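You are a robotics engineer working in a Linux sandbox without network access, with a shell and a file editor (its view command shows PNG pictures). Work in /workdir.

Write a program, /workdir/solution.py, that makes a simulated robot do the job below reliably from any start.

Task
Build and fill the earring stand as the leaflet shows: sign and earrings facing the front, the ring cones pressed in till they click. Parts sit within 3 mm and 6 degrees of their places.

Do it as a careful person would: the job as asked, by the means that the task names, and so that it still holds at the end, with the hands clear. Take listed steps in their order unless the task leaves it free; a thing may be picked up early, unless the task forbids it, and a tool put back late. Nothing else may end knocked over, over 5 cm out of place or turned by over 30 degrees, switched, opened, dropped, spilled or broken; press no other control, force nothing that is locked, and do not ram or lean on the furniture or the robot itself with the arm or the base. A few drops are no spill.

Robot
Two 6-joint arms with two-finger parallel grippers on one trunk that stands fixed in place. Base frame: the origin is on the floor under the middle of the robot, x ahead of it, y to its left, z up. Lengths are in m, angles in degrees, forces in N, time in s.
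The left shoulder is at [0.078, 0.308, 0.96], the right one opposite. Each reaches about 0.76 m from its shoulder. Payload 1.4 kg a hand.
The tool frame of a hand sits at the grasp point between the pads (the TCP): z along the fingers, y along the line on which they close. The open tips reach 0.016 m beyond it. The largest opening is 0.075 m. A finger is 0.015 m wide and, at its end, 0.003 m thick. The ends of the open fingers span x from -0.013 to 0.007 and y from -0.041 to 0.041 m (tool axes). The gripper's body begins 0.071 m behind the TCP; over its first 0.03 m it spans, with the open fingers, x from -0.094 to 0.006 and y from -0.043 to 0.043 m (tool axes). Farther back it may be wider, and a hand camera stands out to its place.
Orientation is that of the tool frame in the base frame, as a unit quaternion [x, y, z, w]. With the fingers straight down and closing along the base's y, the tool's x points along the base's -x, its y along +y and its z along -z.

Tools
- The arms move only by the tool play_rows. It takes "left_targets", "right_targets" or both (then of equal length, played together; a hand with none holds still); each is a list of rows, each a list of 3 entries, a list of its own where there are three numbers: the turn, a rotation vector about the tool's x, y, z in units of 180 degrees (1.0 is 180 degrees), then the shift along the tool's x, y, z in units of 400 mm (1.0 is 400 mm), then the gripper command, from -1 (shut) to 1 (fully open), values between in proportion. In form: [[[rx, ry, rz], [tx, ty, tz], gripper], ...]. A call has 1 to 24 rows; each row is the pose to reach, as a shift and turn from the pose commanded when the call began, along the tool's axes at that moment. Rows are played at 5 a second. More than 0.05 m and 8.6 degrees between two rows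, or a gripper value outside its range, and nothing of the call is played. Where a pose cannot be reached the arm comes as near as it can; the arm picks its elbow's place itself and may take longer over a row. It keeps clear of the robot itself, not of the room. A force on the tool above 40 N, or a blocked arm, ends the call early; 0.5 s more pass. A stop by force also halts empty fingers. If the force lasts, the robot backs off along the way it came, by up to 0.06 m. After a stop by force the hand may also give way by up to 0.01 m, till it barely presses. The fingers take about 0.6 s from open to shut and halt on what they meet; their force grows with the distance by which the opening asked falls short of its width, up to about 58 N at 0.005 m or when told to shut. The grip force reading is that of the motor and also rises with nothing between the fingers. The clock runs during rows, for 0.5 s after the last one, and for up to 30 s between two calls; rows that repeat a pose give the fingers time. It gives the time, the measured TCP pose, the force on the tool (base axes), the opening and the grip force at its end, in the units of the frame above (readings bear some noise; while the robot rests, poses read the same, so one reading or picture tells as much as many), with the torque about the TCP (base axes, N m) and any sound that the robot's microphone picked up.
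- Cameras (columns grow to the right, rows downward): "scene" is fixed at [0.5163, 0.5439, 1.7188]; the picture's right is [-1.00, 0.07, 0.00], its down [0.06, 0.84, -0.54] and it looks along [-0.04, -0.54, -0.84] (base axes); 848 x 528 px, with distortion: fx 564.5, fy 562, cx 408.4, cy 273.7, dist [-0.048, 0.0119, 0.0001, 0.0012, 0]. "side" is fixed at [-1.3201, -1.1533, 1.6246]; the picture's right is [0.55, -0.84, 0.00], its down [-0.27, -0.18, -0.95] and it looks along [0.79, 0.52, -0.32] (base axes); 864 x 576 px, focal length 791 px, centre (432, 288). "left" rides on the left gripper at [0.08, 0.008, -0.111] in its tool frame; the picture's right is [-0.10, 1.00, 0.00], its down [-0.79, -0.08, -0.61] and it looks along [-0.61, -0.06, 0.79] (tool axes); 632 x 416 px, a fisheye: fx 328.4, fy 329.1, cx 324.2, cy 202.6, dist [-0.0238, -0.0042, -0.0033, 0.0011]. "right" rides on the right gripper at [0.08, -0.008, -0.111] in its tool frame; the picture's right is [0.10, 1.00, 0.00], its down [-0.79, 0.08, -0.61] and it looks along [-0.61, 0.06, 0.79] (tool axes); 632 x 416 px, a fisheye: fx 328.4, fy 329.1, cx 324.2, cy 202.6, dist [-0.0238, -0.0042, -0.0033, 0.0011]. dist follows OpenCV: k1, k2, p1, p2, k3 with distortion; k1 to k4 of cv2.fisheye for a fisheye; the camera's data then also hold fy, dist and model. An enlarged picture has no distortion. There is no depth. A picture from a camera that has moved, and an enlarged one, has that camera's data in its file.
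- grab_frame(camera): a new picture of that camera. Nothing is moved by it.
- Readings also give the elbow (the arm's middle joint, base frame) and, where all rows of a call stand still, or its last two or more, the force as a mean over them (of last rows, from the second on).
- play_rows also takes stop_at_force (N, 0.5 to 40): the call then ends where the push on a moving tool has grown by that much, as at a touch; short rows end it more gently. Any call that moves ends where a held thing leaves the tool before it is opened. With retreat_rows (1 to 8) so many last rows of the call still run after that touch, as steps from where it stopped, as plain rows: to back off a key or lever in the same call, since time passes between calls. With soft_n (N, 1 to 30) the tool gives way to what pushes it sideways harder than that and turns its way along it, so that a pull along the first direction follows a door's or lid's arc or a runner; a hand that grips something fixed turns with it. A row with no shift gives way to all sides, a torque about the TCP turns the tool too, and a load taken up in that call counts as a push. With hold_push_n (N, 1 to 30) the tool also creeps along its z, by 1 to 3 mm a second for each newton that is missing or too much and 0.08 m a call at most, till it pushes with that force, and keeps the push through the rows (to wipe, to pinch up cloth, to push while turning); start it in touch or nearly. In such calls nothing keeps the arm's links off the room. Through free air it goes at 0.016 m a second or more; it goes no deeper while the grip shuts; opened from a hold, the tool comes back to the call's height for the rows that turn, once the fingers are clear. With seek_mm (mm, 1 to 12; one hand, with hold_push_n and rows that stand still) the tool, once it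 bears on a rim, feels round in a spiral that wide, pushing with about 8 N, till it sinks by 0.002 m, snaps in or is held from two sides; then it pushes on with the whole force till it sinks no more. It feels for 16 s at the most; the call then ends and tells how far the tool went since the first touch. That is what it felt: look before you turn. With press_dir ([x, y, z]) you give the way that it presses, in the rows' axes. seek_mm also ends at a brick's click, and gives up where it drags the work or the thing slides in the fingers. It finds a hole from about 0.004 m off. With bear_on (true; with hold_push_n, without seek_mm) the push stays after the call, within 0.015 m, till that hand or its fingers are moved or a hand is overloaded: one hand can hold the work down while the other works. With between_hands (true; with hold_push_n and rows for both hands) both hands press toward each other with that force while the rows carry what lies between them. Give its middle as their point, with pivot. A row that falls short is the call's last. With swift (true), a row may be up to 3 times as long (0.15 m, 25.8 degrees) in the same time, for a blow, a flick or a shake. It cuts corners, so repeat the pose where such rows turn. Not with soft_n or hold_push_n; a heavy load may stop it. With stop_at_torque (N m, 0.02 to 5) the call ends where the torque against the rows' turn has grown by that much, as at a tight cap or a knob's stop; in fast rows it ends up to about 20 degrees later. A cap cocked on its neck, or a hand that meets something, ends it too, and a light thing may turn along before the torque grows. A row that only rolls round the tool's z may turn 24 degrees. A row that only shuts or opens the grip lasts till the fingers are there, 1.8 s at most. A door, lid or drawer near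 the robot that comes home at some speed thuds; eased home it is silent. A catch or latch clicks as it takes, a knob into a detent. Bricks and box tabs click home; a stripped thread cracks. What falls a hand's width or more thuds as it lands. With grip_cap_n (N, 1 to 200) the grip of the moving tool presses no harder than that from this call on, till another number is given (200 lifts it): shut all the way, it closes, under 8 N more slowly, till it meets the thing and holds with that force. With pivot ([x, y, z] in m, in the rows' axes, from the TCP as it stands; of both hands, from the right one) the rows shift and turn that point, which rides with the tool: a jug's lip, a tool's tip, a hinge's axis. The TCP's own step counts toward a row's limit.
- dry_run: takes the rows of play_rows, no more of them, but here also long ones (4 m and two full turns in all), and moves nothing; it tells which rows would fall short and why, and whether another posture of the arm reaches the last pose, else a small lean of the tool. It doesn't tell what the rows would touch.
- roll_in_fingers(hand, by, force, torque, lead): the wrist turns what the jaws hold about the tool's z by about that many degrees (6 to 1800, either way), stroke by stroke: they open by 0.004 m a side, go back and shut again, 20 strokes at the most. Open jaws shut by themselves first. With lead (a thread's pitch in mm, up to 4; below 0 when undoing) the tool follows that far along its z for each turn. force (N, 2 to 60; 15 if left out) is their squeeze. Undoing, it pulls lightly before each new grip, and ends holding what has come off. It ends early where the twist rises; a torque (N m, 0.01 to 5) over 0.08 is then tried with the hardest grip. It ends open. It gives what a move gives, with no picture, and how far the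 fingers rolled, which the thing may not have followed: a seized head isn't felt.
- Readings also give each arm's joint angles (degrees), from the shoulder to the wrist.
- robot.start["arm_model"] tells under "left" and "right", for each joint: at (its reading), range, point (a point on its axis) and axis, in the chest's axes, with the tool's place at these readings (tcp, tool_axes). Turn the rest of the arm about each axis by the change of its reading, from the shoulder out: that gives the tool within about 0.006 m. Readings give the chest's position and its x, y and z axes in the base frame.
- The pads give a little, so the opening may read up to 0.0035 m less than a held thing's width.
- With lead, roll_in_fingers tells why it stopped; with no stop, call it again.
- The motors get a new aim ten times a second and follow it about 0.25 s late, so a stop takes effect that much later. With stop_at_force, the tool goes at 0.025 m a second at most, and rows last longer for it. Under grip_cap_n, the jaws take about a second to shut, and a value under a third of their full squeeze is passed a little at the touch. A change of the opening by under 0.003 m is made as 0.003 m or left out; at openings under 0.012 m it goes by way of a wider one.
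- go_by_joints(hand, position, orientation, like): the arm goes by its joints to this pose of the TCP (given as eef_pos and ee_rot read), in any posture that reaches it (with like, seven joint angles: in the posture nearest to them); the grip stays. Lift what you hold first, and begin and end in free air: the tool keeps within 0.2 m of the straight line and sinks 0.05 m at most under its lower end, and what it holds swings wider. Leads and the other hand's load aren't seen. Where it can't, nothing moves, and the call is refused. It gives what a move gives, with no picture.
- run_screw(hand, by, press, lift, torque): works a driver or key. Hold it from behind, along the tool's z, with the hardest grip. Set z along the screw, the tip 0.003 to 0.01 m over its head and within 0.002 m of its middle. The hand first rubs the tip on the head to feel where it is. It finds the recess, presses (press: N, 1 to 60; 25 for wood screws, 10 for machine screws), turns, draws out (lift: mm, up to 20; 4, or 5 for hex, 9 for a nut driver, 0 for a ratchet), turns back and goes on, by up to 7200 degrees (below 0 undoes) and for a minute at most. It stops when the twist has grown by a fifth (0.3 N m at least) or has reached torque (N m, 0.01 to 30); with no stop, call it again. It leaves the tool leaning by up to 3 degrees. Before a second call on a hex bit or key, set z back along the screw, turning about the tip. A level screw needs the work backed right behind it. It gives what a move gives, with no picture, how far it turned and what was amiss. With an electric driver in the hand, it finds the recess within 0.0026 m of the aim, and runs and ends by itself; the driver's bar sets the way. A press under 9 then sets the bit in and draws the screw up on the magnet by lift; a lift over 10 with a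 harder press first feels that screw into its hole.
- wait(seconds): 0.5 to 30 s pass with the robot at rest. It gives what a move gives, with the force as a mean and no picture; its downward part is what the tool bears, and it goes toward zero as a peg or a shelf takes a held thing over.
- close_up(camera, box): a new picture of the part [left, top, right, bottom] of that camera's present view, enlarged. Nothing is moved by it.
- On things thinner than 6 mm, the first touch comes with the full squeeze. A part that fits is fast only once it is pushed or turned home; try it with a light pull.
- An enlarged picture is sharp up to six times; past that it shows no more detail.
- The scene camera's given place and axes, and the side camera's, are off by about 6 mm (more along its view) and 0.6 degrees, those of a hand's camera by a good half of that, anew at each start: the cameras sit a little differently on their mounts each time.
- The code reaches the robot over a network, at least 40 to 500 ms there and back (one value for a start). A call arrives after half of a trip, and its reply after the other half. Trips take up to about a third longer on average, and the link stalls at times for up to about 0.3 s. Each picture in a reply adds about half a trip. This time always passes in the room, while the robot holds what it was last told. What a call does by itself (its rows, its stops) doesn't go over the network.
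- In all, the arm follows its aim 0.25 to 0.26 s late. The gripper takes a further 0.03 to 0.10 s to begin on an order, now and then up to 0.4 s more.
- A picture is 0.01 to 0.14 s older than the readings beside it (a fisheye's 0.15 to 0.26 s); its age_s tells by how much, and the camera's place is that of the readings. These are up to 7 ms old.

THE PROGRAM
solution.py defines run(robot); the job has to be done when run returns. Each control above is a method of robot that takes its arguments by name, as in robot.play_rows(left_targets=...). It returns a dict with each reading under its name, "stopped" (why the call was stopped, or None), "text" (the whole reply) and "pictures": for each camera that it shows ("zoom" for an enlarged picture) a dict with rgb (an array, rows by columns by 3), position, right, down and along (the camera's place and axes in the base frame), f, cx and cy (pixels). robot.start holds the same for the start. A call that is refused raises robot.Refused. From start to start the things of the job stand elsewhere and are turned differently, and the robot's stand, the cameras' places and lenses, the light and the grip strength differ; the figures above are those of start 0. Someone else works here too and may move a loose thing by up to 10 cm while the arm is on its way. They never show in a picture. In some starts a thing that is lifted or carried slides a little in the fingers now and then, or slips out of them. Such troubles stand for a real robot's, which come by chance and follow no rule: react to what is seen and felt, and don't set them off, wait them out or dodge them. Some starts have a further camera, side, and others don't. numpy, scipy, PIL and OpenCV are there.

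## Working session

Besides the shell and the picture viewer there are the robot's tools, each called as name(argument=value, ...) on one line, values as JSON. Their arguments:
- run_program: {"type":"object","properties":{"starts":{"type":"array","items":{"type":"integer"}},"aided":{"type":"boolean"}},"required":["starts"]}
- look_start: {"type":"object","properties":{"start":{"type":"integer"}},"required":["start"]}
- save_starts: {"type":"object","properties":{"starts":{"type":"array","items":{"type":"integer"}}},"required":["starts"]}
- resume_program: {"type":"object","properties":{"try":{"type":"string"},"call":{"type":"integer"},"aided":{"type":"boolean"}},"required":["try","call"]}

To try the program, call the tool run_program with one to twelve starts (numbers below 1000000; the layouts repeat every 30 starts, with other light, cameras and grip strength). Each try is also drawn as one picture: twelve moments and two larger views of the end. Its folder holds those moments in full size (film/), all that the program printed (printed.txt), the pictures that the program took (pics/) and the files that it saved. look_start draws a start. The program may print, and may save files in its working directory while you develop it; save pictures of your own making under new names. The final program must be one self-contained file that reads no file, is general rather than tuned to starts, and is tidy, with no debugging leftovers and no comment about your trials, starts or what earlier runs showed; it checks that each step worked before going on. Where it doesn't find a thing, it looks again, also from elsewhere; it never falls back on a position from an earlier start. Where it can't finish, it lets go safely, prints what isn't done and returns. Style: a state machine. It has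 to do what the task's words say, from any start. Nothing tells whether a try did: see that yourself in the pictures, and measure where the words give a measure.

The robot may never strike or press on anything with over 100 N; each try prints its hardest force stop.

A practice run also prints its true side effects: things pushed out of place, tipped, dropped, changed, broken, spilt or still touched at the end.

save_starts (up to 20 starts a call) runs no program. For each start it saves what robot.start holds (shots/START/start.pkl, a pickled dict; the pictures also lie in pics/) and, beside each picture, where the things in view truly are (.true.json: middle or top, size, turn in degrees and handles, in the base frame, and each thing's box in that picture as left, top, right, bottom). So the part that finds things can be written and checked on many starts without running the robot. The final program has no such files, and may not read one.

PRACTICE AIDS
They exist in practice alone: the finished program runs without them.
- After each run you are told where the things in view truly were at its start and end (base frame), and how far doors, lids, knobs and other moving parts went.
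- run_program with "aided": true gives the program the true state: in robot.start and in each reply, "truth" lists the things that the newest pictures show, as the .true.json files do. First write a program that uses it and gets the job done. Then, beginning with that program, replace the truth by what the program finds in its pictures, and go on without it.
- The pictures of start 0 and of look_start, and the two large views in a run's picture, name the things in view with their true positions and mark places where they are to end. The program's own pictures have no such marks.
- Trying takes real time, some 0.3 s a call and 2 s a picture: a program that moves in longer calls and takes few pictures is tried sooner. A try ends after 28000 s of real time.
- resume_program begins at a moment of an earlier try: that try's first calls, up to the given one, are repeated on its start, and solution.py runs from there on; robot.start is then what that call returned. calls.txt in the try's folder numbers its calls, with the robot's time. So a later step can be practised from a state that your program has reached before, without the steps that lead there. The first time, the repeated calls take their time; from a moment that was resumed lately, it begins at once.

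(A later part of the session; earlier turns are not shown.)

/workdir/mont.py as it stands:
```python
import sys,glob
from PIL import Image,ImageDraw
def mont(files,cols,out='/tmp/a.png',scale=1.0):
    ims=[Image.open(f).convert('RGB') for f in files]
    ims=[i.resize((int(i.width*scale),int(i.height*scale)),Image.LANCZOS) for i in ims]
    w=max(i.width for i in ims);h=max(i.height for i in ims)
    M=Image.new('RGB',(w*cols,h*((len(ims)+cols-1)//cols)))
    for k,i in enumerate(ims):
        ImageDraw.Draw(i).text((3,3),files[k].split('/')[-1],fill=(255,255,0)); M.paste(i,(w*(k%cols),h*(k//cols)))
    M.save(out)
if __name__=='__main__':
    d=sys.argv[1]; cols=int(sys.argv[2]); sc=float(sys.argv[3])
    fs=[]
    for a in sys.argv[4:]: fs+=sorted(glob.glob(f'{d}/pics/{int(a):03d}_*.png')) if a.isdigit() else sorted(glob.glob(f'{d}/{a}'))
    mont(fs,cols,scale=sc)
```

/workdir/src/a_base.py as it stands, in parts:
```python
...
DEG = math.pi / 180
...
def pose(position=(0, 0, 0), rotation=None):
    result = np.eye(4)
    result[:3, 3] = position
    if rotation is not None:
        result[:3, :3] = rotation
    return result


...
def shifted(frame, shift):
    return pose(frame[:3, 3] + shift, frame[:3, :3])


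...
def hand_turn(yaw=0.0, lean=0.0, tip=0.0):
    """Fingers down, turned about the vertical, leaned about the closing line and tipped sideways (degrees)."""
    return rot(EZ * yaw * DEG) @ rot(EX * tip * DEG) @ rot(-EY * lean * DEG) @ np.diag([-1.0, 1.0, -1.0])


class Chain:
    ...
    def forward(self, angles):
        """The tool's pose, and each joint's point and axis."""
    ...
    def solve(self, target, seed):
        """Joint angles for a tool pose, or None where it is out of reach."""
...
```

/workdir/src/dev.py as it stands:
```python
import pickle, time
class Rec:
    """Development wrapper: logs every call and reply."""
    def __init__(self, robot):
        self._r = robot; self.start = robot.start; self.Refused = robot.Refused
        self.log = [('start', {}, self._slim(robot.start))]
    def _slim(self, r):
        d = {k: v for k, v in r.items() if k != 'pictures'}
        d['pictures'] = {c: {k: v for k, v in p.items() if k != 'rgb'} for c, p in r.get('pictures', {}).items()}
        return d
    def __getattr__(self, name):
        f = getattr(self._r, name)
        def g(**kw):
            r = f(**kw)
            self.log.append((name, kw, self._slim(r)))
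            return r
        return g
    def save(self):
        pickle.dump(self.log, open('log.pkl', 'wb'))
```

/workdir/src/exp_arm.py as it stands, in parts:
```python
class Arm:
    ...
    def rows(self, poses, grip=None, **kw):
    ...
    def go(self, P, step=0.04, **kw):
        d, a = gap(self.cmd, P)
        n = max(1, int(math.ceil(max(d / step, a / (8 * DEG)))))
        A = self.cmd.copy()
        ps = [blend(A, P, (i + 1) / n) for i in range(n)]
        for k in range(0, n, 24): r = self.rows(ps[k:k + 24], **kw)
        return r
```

View /tmp/a.png

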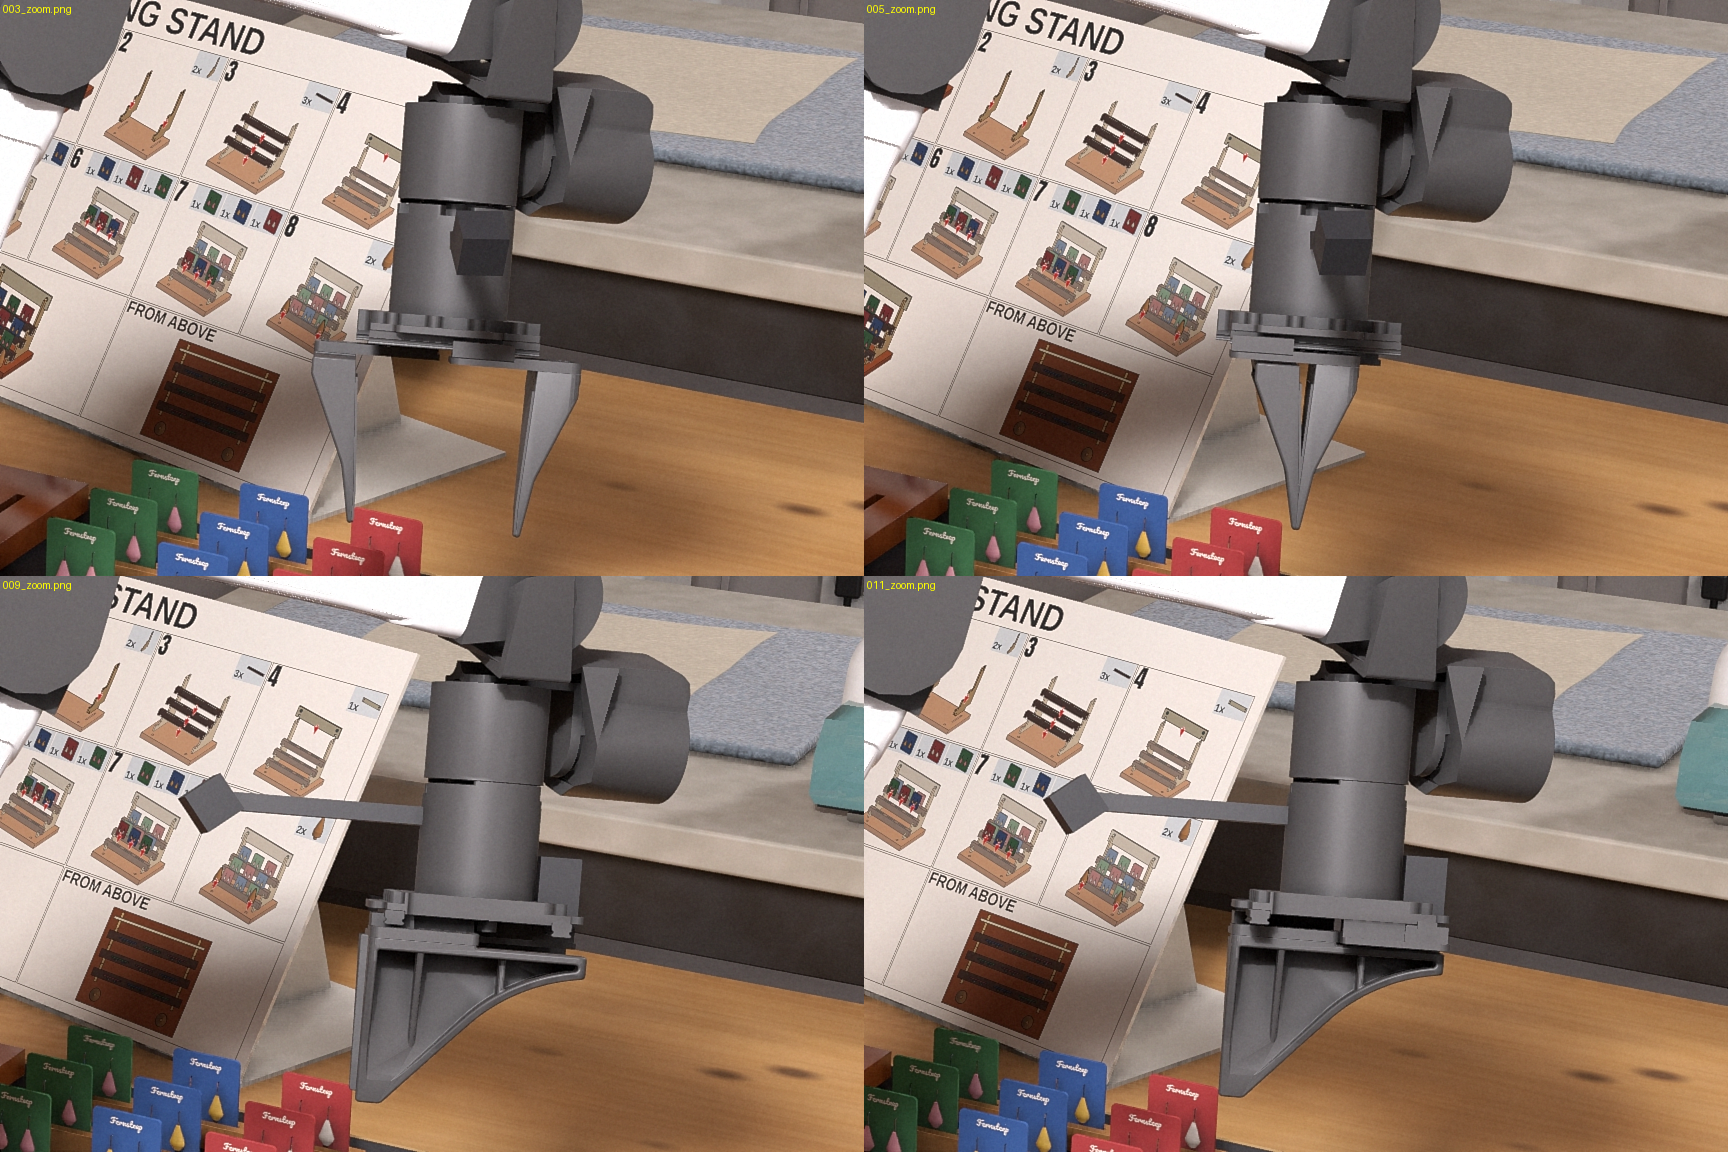

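```bash
cd /workdir; python3 - <<'E'
import json,numpy as np,cv2
P='runs/007_start0/pics/'
c=json.load(open(P+'005_zoom.json')); d=np.linalg.norm(np.array([.25,-.55,1.05])-c['position']); 
zc=(np.array([.25,-.55,1.05])-c['position'])@c['along']; s=zc/c['f']*1000; print('mm/px',s)
def conv(pts,tip,root):
    tip=np.array(tip,float);a=tip-np.array(root,float);a/=np.linalg.norm(a);b=np.array([a[1],-a[0]])
    return [(round((np.array(p)-tip)@b*s,1),round((np.array(p)-tip)@a*s,1)) for p in pts]
print('closed front',conv([(1292,529),(1300,529),(1286,470),(1311,472),(1254,385),(1357,392),(1252,363),(1359,365),(1230,355),(1381,365),(1217,335),(1402,347),(1218,310),(1403,322),(1250,310),(1370,315),(1264,102),(1381,102),(1318,273),(1372,273),(1312,232),(1328,210),(1373,210)],(1296,529),(1311,320)))
print('side',conv([(1221,1095),(1244,1097),(1310,1030),(1370,985),(1442,973),(1443,955),(1228,935),(1448,945),(1232,905),(1448,916),(1284,897),(1403,900),(1446,858),(1296,683),(1414,683),(1043,797),(1085,773),(1108,809),(1069,834),(1288,805),(1288,824)],(1221,1095),(1229,935)))
a=cv2.imread(P+'016_zoom.png');b=cv2.imread(P+'022_zoom.png')
cv2.imwrite('/tmp/a.png',np.hstack([b,cv2.absdiff(a,b)*3]))
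E
```

```text
mm/px 0.47151121905019616
closed front [(np.float64(-1.9), np.float64(0.1)), (np.float64(1.9), np.float64(-0.1)), (np.float64(-6.7), np.float64(-27.4)), (np.float64(5.1), np.float64(-27.3)), (np.float64(-24.6), np.float64(-66.3)), (np.float64(24.1), np.float64(-66.5)), (np.float64(-26.3), np.float64(-76.6)), (np.float64(24.1), np.float64(-79.3)), (np.float64(-36.9), np.float64(-79.6)), (np.float64(34.4), np.float64(-80.0)), (np.float64(-43.7), np.float64(-88.6)), (np.float64(43.7), np.float64(-89.2)), (np.float64(-44.1), np.float64(-100.4)), (np.float64(43.3), np.float64(-101.0)), (np.float64(-29.0), np.float64(-101.4)), (np.float64(27.6), np.float64(-103.1)), (np.float64(-29.5), np.float64(-199.7)), (np.float64(25.6), np.float64(-203.7)), (np.float64(1.7), np.float64(-121.1)), (np.float64(27.1), np.float64(-123.0)), (np.float64(-2.5), np.float64(-140.2)), (np.float64(4.3), np.float64(-151.1)), (np.float64(25.4), np.float64(-152.6))]
side [(np.float64(0.0), np.float64(0.0)), (np.float64(10.9), np.float64(0.4)), (np.float64(40.4), np.float64(-32.7)), (np.float64(67.6), np.float64(-55.3)), (np.float64(101.2), np.float64(-62.7)), (np.float64(101.2), np.float64(-71.2)), (np.float64(-0.5), np.float64(-75.5)), (np.float64(103.4), np.float64(-76.0)), (np.float64(0.7), np.float64(-89.7)), (np.float64(102.7), np.float64(-89.6)), (np.float64(25.0), np.float64(-94.7)), (np.float64(81.1), np.float64(-96.1)), (np.float64(100.4), np.float64(-116.9)), (np.float64(25.6), np.float64(-195.8)), (np.float64(81.2), np.float64(-198.6)), (np.float64(-90.8), np.float64(-136.1)), (np.float64(-71.6), np.float64(-148.4)), (np.float64(-59.9), np.float64(-132.0)), (np.float64(-77.7), np.float64(-119.3)), (np.float64(24.7), np.float64(-138.1)), (np.float64(25.2), np.float64(-129.2))]
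```

View /tmp/a.png

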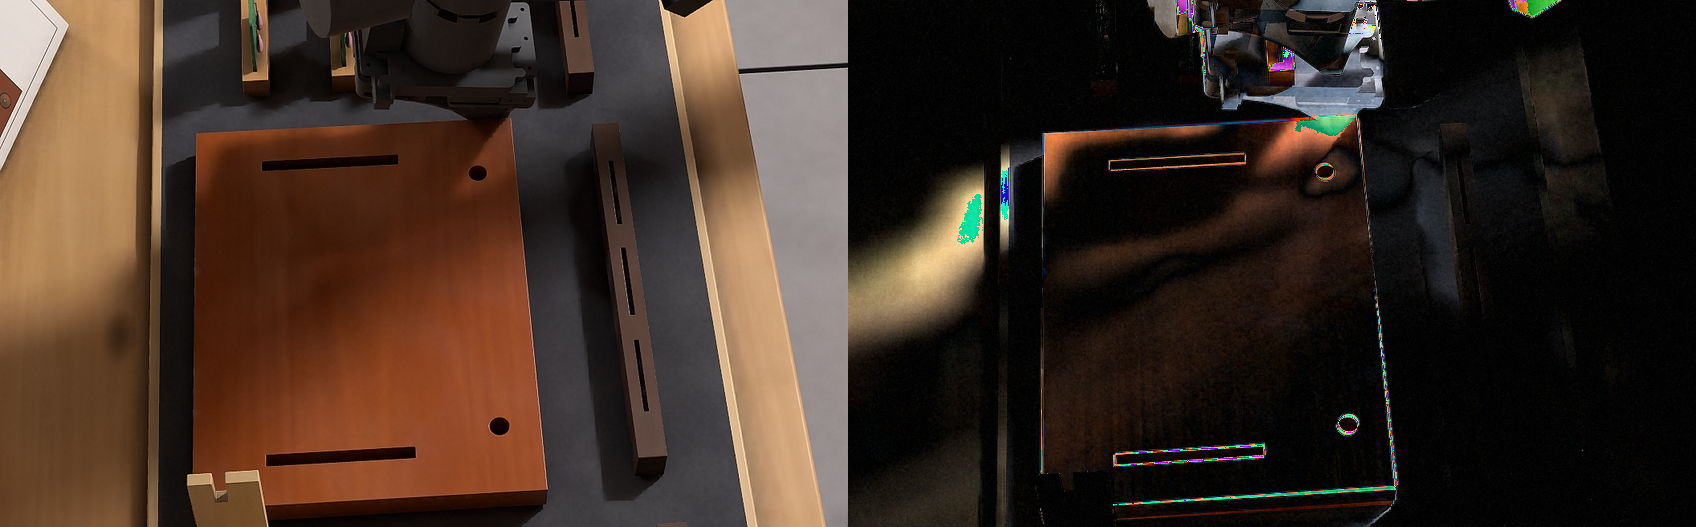

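```bash
cd /workdir; cat > /tmp/e3.py <<'E'
def run(robot):
    robot=Rec(robot)
    L,R=Arm(robot,'left'),Arm(robot,'right')
    def extra(r): return [l for l in r['text'].split('\n') if not l.startswith(('left','chest','right_','right j','t:'))]
    Rm=hand_turn(0,42)
    R.go(pose((0.33,-0.317,0.88),Rm),grip=0.65)
    R.go(pose((0.35,-0.317,0.83),Rm))
    R.go(pose((0.366,-0.317,0.803),Rm),step=0.01); print(R.T[:3,3])
    robot.grab_frame(camera='right')
    for cap in (5,15,200):
        r=R.rows([R.cmd]*10,grip=-1,grip_cap_n=cap); print(cap,R.w,r['right_gripper_force'],extra(r))
        if cap==5: R.go(shifted(R.cmd,[0,0,0.06]),step=0.01)
        robot.close_up(camera='right',box=[240,60,400,220])
    r=robot.wait(seconds=5); print(r['right_grip_width'],extra(r))
    robot.grab_frame(camera='right')
    robot.close_up(camera='right',box=[240,60,400,220])
    # base
    L.go(pose((0.3,0.2,1.0),hand_turn(0,10)),grip=-1)
    L.go(pose((0.45,0.0,0.98),hand_turn(-35,25)))
    L.go(pose((0.527,-0.05,0.82),hand_turn(-35,25)))
    L.go(pose((0.527,-0.05,0.778),hand_turn(-35,25)),step=0.01); print(L.T[:3,3],L.F)
    for k in range(4):
        L.go(shifted(L.cmd,[-0.021,0,0]),step=0.005); print(L.T[:3,3],L.F)
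    L.go(shifted(L.cmd,[0.02,0,0.08]))
    robot.grab_frame(camera='scene')
    robot.save()
E
cat src/a_base.py src/dev.py src/exp_arm.py /tmp/e3.py > solution.py
```

```text
(no output)
```

run_program(starts=[4], aided=true)

```text
start 4: the program ran to its end; ended at 46 s after 24 calls; force stops 0; side effects: stand card is still touched; picture: runs/008_start4/film.png
truly, at the start (base frame, m): stepped cheek middle [0.438, 0.14, 0.843], turned -90.0 degrees; stepped cheek middle [0.438, 0.195, 0.843], turned -90.0 degrees; slotted card rail middle [0.225, 0.243, 0.763], turned 74.0 degrees; slotted card rail middle [0.275, -0.05, 0.763], turned -90.0 degrees; slotted card rail middle [0.279, -0.337, 0.763], turned 85.0 degrees; earring sign middle [0.425, 0.305, 0.777], turned 0.0 degrees; red earring card middle [0.372, -0.389, 0.783], turned -90.0 degrees; blue earring card middle [0.372, -0.317, 0.783], turned -90.0 degrees; green earring card middle [0.372, -0.245, 0.783], turned -90.0 degrees; green earring card middle [0.427, -0.245, 0.783], turned -90.0 degrees; red earring card middle [0.427, -0.389, 0.783], turned -90.0 degrees; blue earring card middle [0.427, -0.317, 0.783], turned -90.0 degrees; blue earring card middle [0.482, -0.317, 0.783], turned -90.0 degrees; green earring card middle [0.482, -0.245, 0.783], turned -90.0 degrees; red earring card middle [0.482, -0.389, 0.783], turned -90.0 degrees; ring cone middle [0.405, 0.25, 0.787], turned -90.0 degrees
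truly, at the end (base frame, m): stepped cheek middle [0.438, 0.14, 0.843], turned -90.0 degrees; stepped cheek middle [0.438, 0.195, 0.843], turned -90.0 degrees; slotted card rail middle [0.225, 0.243, 0.763], turned 74.0 degrees; slotted card rail middle [0.275, -0.05, 0.763], turned -90.0 degrees; slotted card rail middle [0.279, -0.337, 0.763], turned 85.0 degrees; earring sign middle [0.425, 0.305, 0.777], turned 0.0 degrees; red earring card middle [0.372, -0.389, 0.783], turned -90.0 degrees; blue earring card middle [0.372, -0.317, 0.841], turned -90.0 degrees; green earring card middle [0.372, -0.245, 0.783], turned -90.0 degrees; green earring card middle [0.427, -0.245, 0.783], turned -90.0 degrees; red earring card middle [0.427, -0.389, 0.783], turned -90.0 degrees; blue earring card middle [0.427, -0.317, 0.783], turned -90.0 degrees; blue earring card middle [0.482, -0.317, 0.783], turned -90.0 degrees; green earring card middle [0.482, -0.245, 0.783], turned -90.0 degrees; red earring card middle [0.482, -0.389, 0.783], turned -90.0 degrees; ring cone middle [0.405, 0.25, 0.787], turned -90.0 degrees
[ 0.3622 -0.3166  0.801 ]
5 0.0439 5.0 []
15 0.0436 14.8 []
200 0.043 51.7 []
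0.043 []
[ 0.5288 -0.0524  0.7844] [-0.1  0.1  1.6]
[ 0.5265 -0.0559  0.7842] [ 4.9 -3.1 -0.9]
[ 0.5139 -0.053   0.7898] [3.8 1.5 0.2]
[ 0.4897 -0.0546  0.7944] [ 3.6 -0.7  2.6]
[ 0.4685 -0.0555  0.795 ] [ 4.8 -3.7  1.3]
```

```bash
cd /workdir; python3 mont.py runs/008_start4 3 0.8 'pics/00[1-9]_*.png' 'pics/01[0-9]_zoom.png' 'pics/0[1-9]?_scene.png' 'pics/01?_right.png'
```

```text
(no output)
```

View /tmp/a.png

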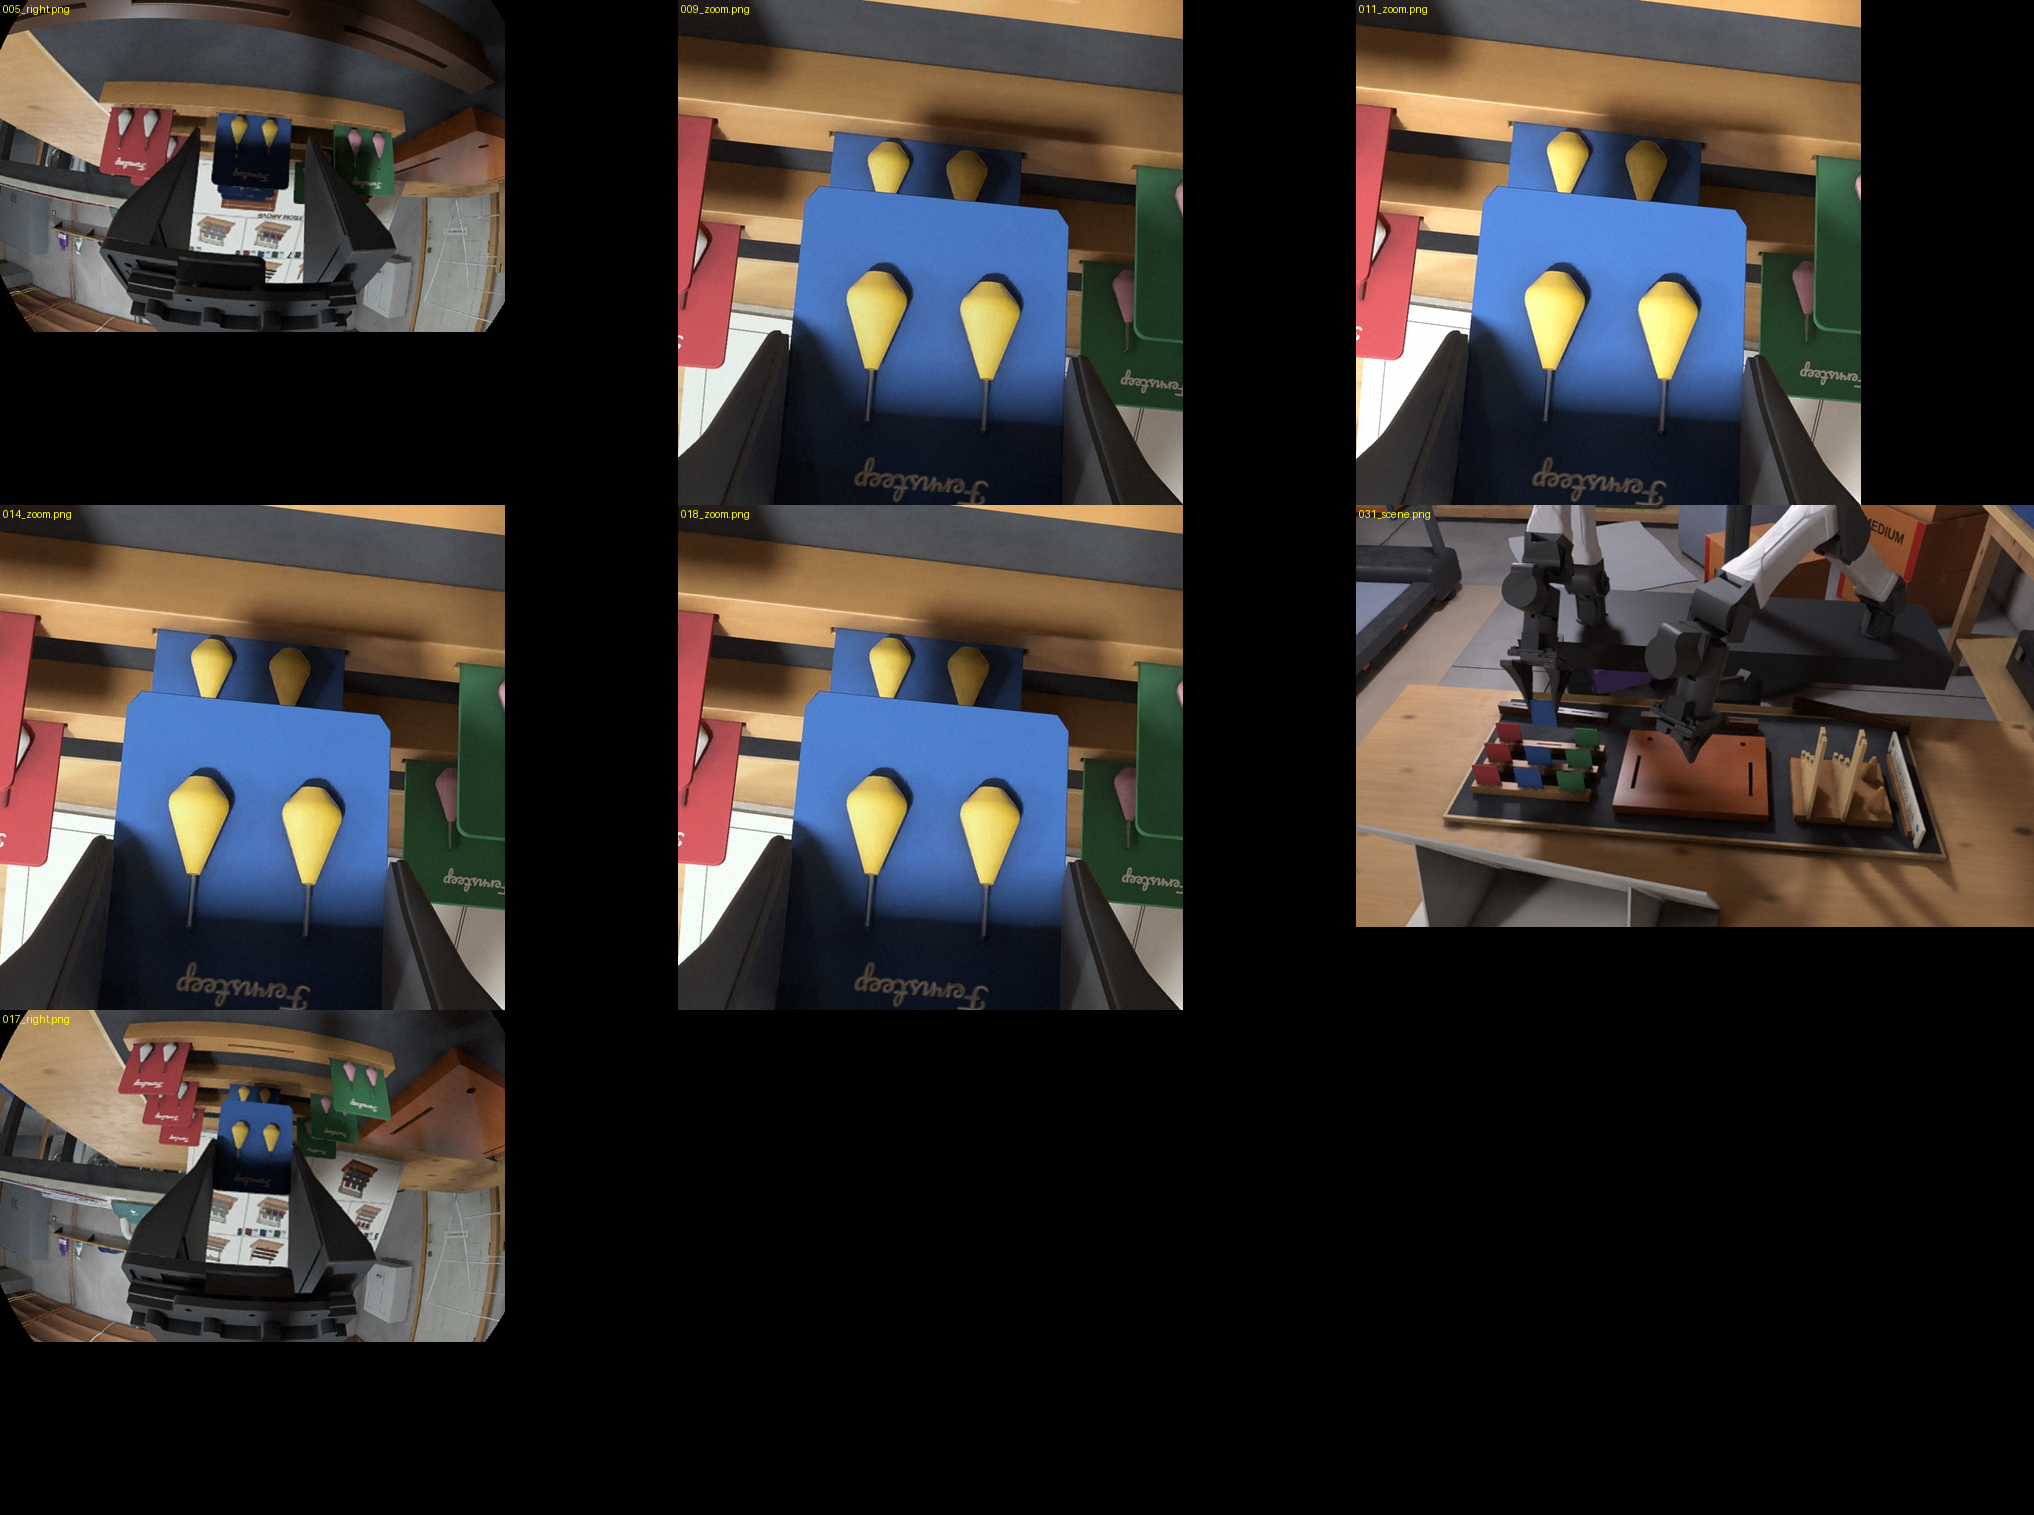

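```bash
cd /workdir; cat > /tmp/e4.py <<'E'
def run(robot):
    robot=Rec(robot)
    L,R=Arm(robot,'left'),Arm(robot,'right')
    R.go(pose((0.4,-0.2,0.95),hand_turn(45,20)),grip=-1)
    Rm=hand_turn(90,20)
    R.go(pose((0.533,-0.06,0.84),Rm))
    R.go(pose((0.533,-0.06,0.765),Rm),step=0.01); print(R.T[:3,3],R.F)
    for k in range(4):
        R.go(shifted(R.cmd,[-0.024,0,0]),step=0.005); print(R.T[:3,3],R.F)
    R.go(shifted(R.cmd,[0.03,0,0.0]))
    R.go(shifted(R.cmd,[0.0,0,0.1]))
    robot.grab_frame(camera='scene')
    R.go(pose((0.42,-0.12,0.90),hand_turn(0,45)))
    q0=R.chain.solve(R.cmd,R.q)
    out=[]
    for j in range(6):
        for d in [.3,.6,.9,1.2,1.5,1.8,2.1,1.8,1.5,1.2,.9,.6,.3,0,-.3,-.6,-.9,-1.2,-1.5,0]:
            q=q0.copy(); q[j]+=d*DEG
            R.rows([R.chain.forward(q)[0]]*2)
            out.append((j,d,(R.chain.solve(R.T,R.q)-q0)/DEG,(R.q-q0)/DEG))
    pickle.dump(out,open('resp.pkl','wb'))
    robot.save()
E
cat src/a_base.py src/dev.py src/exp_arm.py /tmp/e4.py > solution.py
```

```text
(no output)
```

run_program(starts=[4], aided=true)

```text
start 4: the program ran to its end; ended at 188 s after 131 calls; force stops 0; side effects: none; picture: runs/009_start4/film.png
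truly, at the start (base frame, m): stepped cheek middle [0.438, 0.14, 0.843], turned -90.0 degrees; stepped cheek middle [0.438, 0.195, 0.843], turned -90.0 degrees; slotted card rail middle [0.225, 0.243, 0.763], turned 74.0 degrees; slotted card rail middle [0.275, -0.05, 0.763], turned -90.0 degrees; slotted card rail middle [0.279, -0.337, 0.763], turned 85.0 degrees; earring sign middle [0.425, 0.305, 0.777], turned 0.0 degrees; red earring card middle [0.372, -0.389, 0.783], turned -90.0 degrees; blue earring card middle [0.372, -0.317, 0.783], turned -90.0 degrees; green earring card middle [0.372, -0.245, 0.783], turned -90.0 degrees; green earring card middle [0.427, -0.245, 0.783], turned -90.0 degrees; red earring card middle [0.427, -0.389, 0.783], turned -90.0 degrees; blue earring card middle [0.427, -0.317, 0.783], turned -90.0 degrees; blue earring card middle [0.482, -0.317, 0.783], turned -90.0 degrees; green earring card middle [0.482, -0.245, 0.783], turned -90.0 degrees; red earring card middle [0.482, -0.389, 0.783], turned -90.0 degrees; ring cone middle [0.405, 0.25, 0.787], turned -90.0 degrees
truly, at the end (base frame, m): stepped cheek middle [0.438, 0.14, 0.843], turned -90.0 degrees; stepped cheek middle [0.438, 0.195, 0.843], turned -90.0 degrees; slotted card rail middle [0.225, 0.243, 0.763], turned 74.0 degrees; slotted card rail middle [0.274, -0.05, 0.763], turned -90.0 degrees; slotted card rail middle [0.279, -0.337, 0.763], turned 85.0 degrees; earring sign middle [0.425, 0.305, 0.777], turned 0.0 degrees; red earring card middle [0.372, -0.389, 0.783], turned -90.0 degrees; blue earring card middle [0.372, -0.317, 0.783], turned -90.0 degrees; green earring card middle [0.372, -0.245, 0.783], turned -90.0 degrees; green earring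 card middle [0.427, -0.245, 0.783], turned -90.0 degrees; red earring card middle [0.427, -0.389, 0.783], turned -90.0 degrees; blue earring card middle [0.427, -0.317, 0.783], turned -90.0 degrees; blue earring card middle [0.482, -0.317, 0.783], turned -90.0 degrees; green earring card middle [0.482, -0.245, 0.783], turned -90.0 degrees; red earring card middle [0.482, -0.389, 0.783], turned -90.0 degrees; ring cone middle [0.405, 0.25, 0.787], turned -90.0 degrees
[ 0.5341 -0.0597  0.7713] [1.6 0.4 5.2]
[ 0.5266 -0.0584  0.7723] [ 0.7 -0.9  1.1]
[ 0.5183 -0.0588  0.7735] [7.  0.7 0.5]
[ 0.4981 -0.0588  0.7759] [6.2 0.4 0.7]
[ 0.4785 -0.0575  0.7778] [6.4 0.1 2.7]
```

```bash
cd /workdir; python3 - <<'E'
import pickle,numpy as np
np.set_printoptions(precision=2,suppress=True,linewidth=220)
o=pickle.load(open('runs/009_start4/resp.pkl','rb'))
print(np.array([x[1] for x in o if x[0]==0]))
for j in range(6):
    print(j,np.array([x[2][j] for x in o if x[0]==j]))
    print('  rd',np.array([x[3][j] for x in o if x[0]==j]))
    print('  last all',[x[2] for x in o if x[0]==j][-1])
E
python3 mont.py runs/009_start4 2 1 'pics/*scene.png'
```

```text
[ 0.3  0.6  0.9  1.2  1.5  1.8  2.1  1.8  1.5  1.2  0.9  0.6  0.3  0.  -0.3 -0.6 -0.9 -1.2 -1.5  0. ]
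0 [ 0.28  0.68  0.98  1.12  1.44  1.59  2.12  1.93  1.71  1.44  1.26  0.85  0.59  0.47  0.1  -0.27 -0.67 -1.19 -1.36 -0.22]
  rd [ 0.25  0.65  0.95  1.15  1.55  1.65  2.15  1.95  1.75  1.45  1.25  0.85  0.55  0.45  0.05 -0.25 -0.65 -1.15 -1.35 -0.15]
  last all [-0.22  0.2   0.1  -0.38 -0.09 -0.08]
1 [ 0.2   0.55  0.91  0.9   1.35  1.62  2.06  1.97  1.95  1.68  1.61  0.92  0.86  0.44  0.48  0.13 -0.46 -0.64 -0.87 -0.24]
  rd [ 0.26  0.46  0.86  0.96  1.36  1.66  2.06  2.06  1.96  1.66  1.66  0.96  0.96  0.36  0.36  0.06 -0.44 -0.64 -0.84 -0.24]
  last all [ 0.   -0.24  0.   -0.12 -0.03  0.06]
2 [ 0.03  0.21  0.69  0.79  1.36  1.45  1.78  1.82  1.63  1.43  0.78  0.66  0.5   0.49 -0.31 -0.32 -0.81 -0.98 -1.1  -0.47]
  rd [-0.04  0.26  0.66  0.76  1.36  1.46  1.76  1.76  1.56  1.46  0.76  0.56  0.56  0.46 -0.34 -0.34 -0.94 -0.94 -1.04 -0.44]
  last all [-0.07  0.18 -0.47  0.01 -0.12  0.03]
3 [-0.05  0.04  1.09  1.04  1.33  1.89  1.89  1.86  1.57  1.3   1.32  0.97  0.49  0.29 -0.31 -0.5  -0.53 -0.89 -1.41 -0.52]
  rd [-0.04  0.26  1.06  1.06  1.36  2.06  2.06  2.06  1.56  1.36  1.36  1.16  0.66  0.36 -0.14 -0.44 -0.44 -0.94 -1.24 -0.54]
  last all [-0.01  0.17 -0.03 -0.52 -0.08 -0.07]
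4 [-0.1   0.38  0.34  0.91  0.88  1.42  1.85  1.86  1.69  1.1   1.01  0.81  0.35  0.31 -0.14 -0.34 -1.13 -0.99 -1.55 -0.28]
  rd [-0.08  0.42  0.42  0.92  0.92  1.42  1.82  1.82  1.62  1.02  1.02  0.82  0.32  0.32 -0.28 -0.28 -0.98 -0.98 -1.48 -0.28]
  last all [-0.07  0.19 -0.33  0.4  -0.28  0.09]
5 [ 0.09  0.09  0.35  0.65  1.15  1.15  1.6   1.6   1.42  1.5   1.05  1.03  0.64  0.18  0.12 -0.37 -0.74 -0.74 -1.07 -0.25]
  rd [ 0.15  0.15  0.45  0.65  1.05  1.05  1.55  1.55  1.45  1.45  1.05  1.05  0.65  0.35  0.15 -0.35 -0.75 -0.75 -1.05 -0.25]
  last all [ 0.01  0.14  0.08 -0.24  0.03 -0.25]
```

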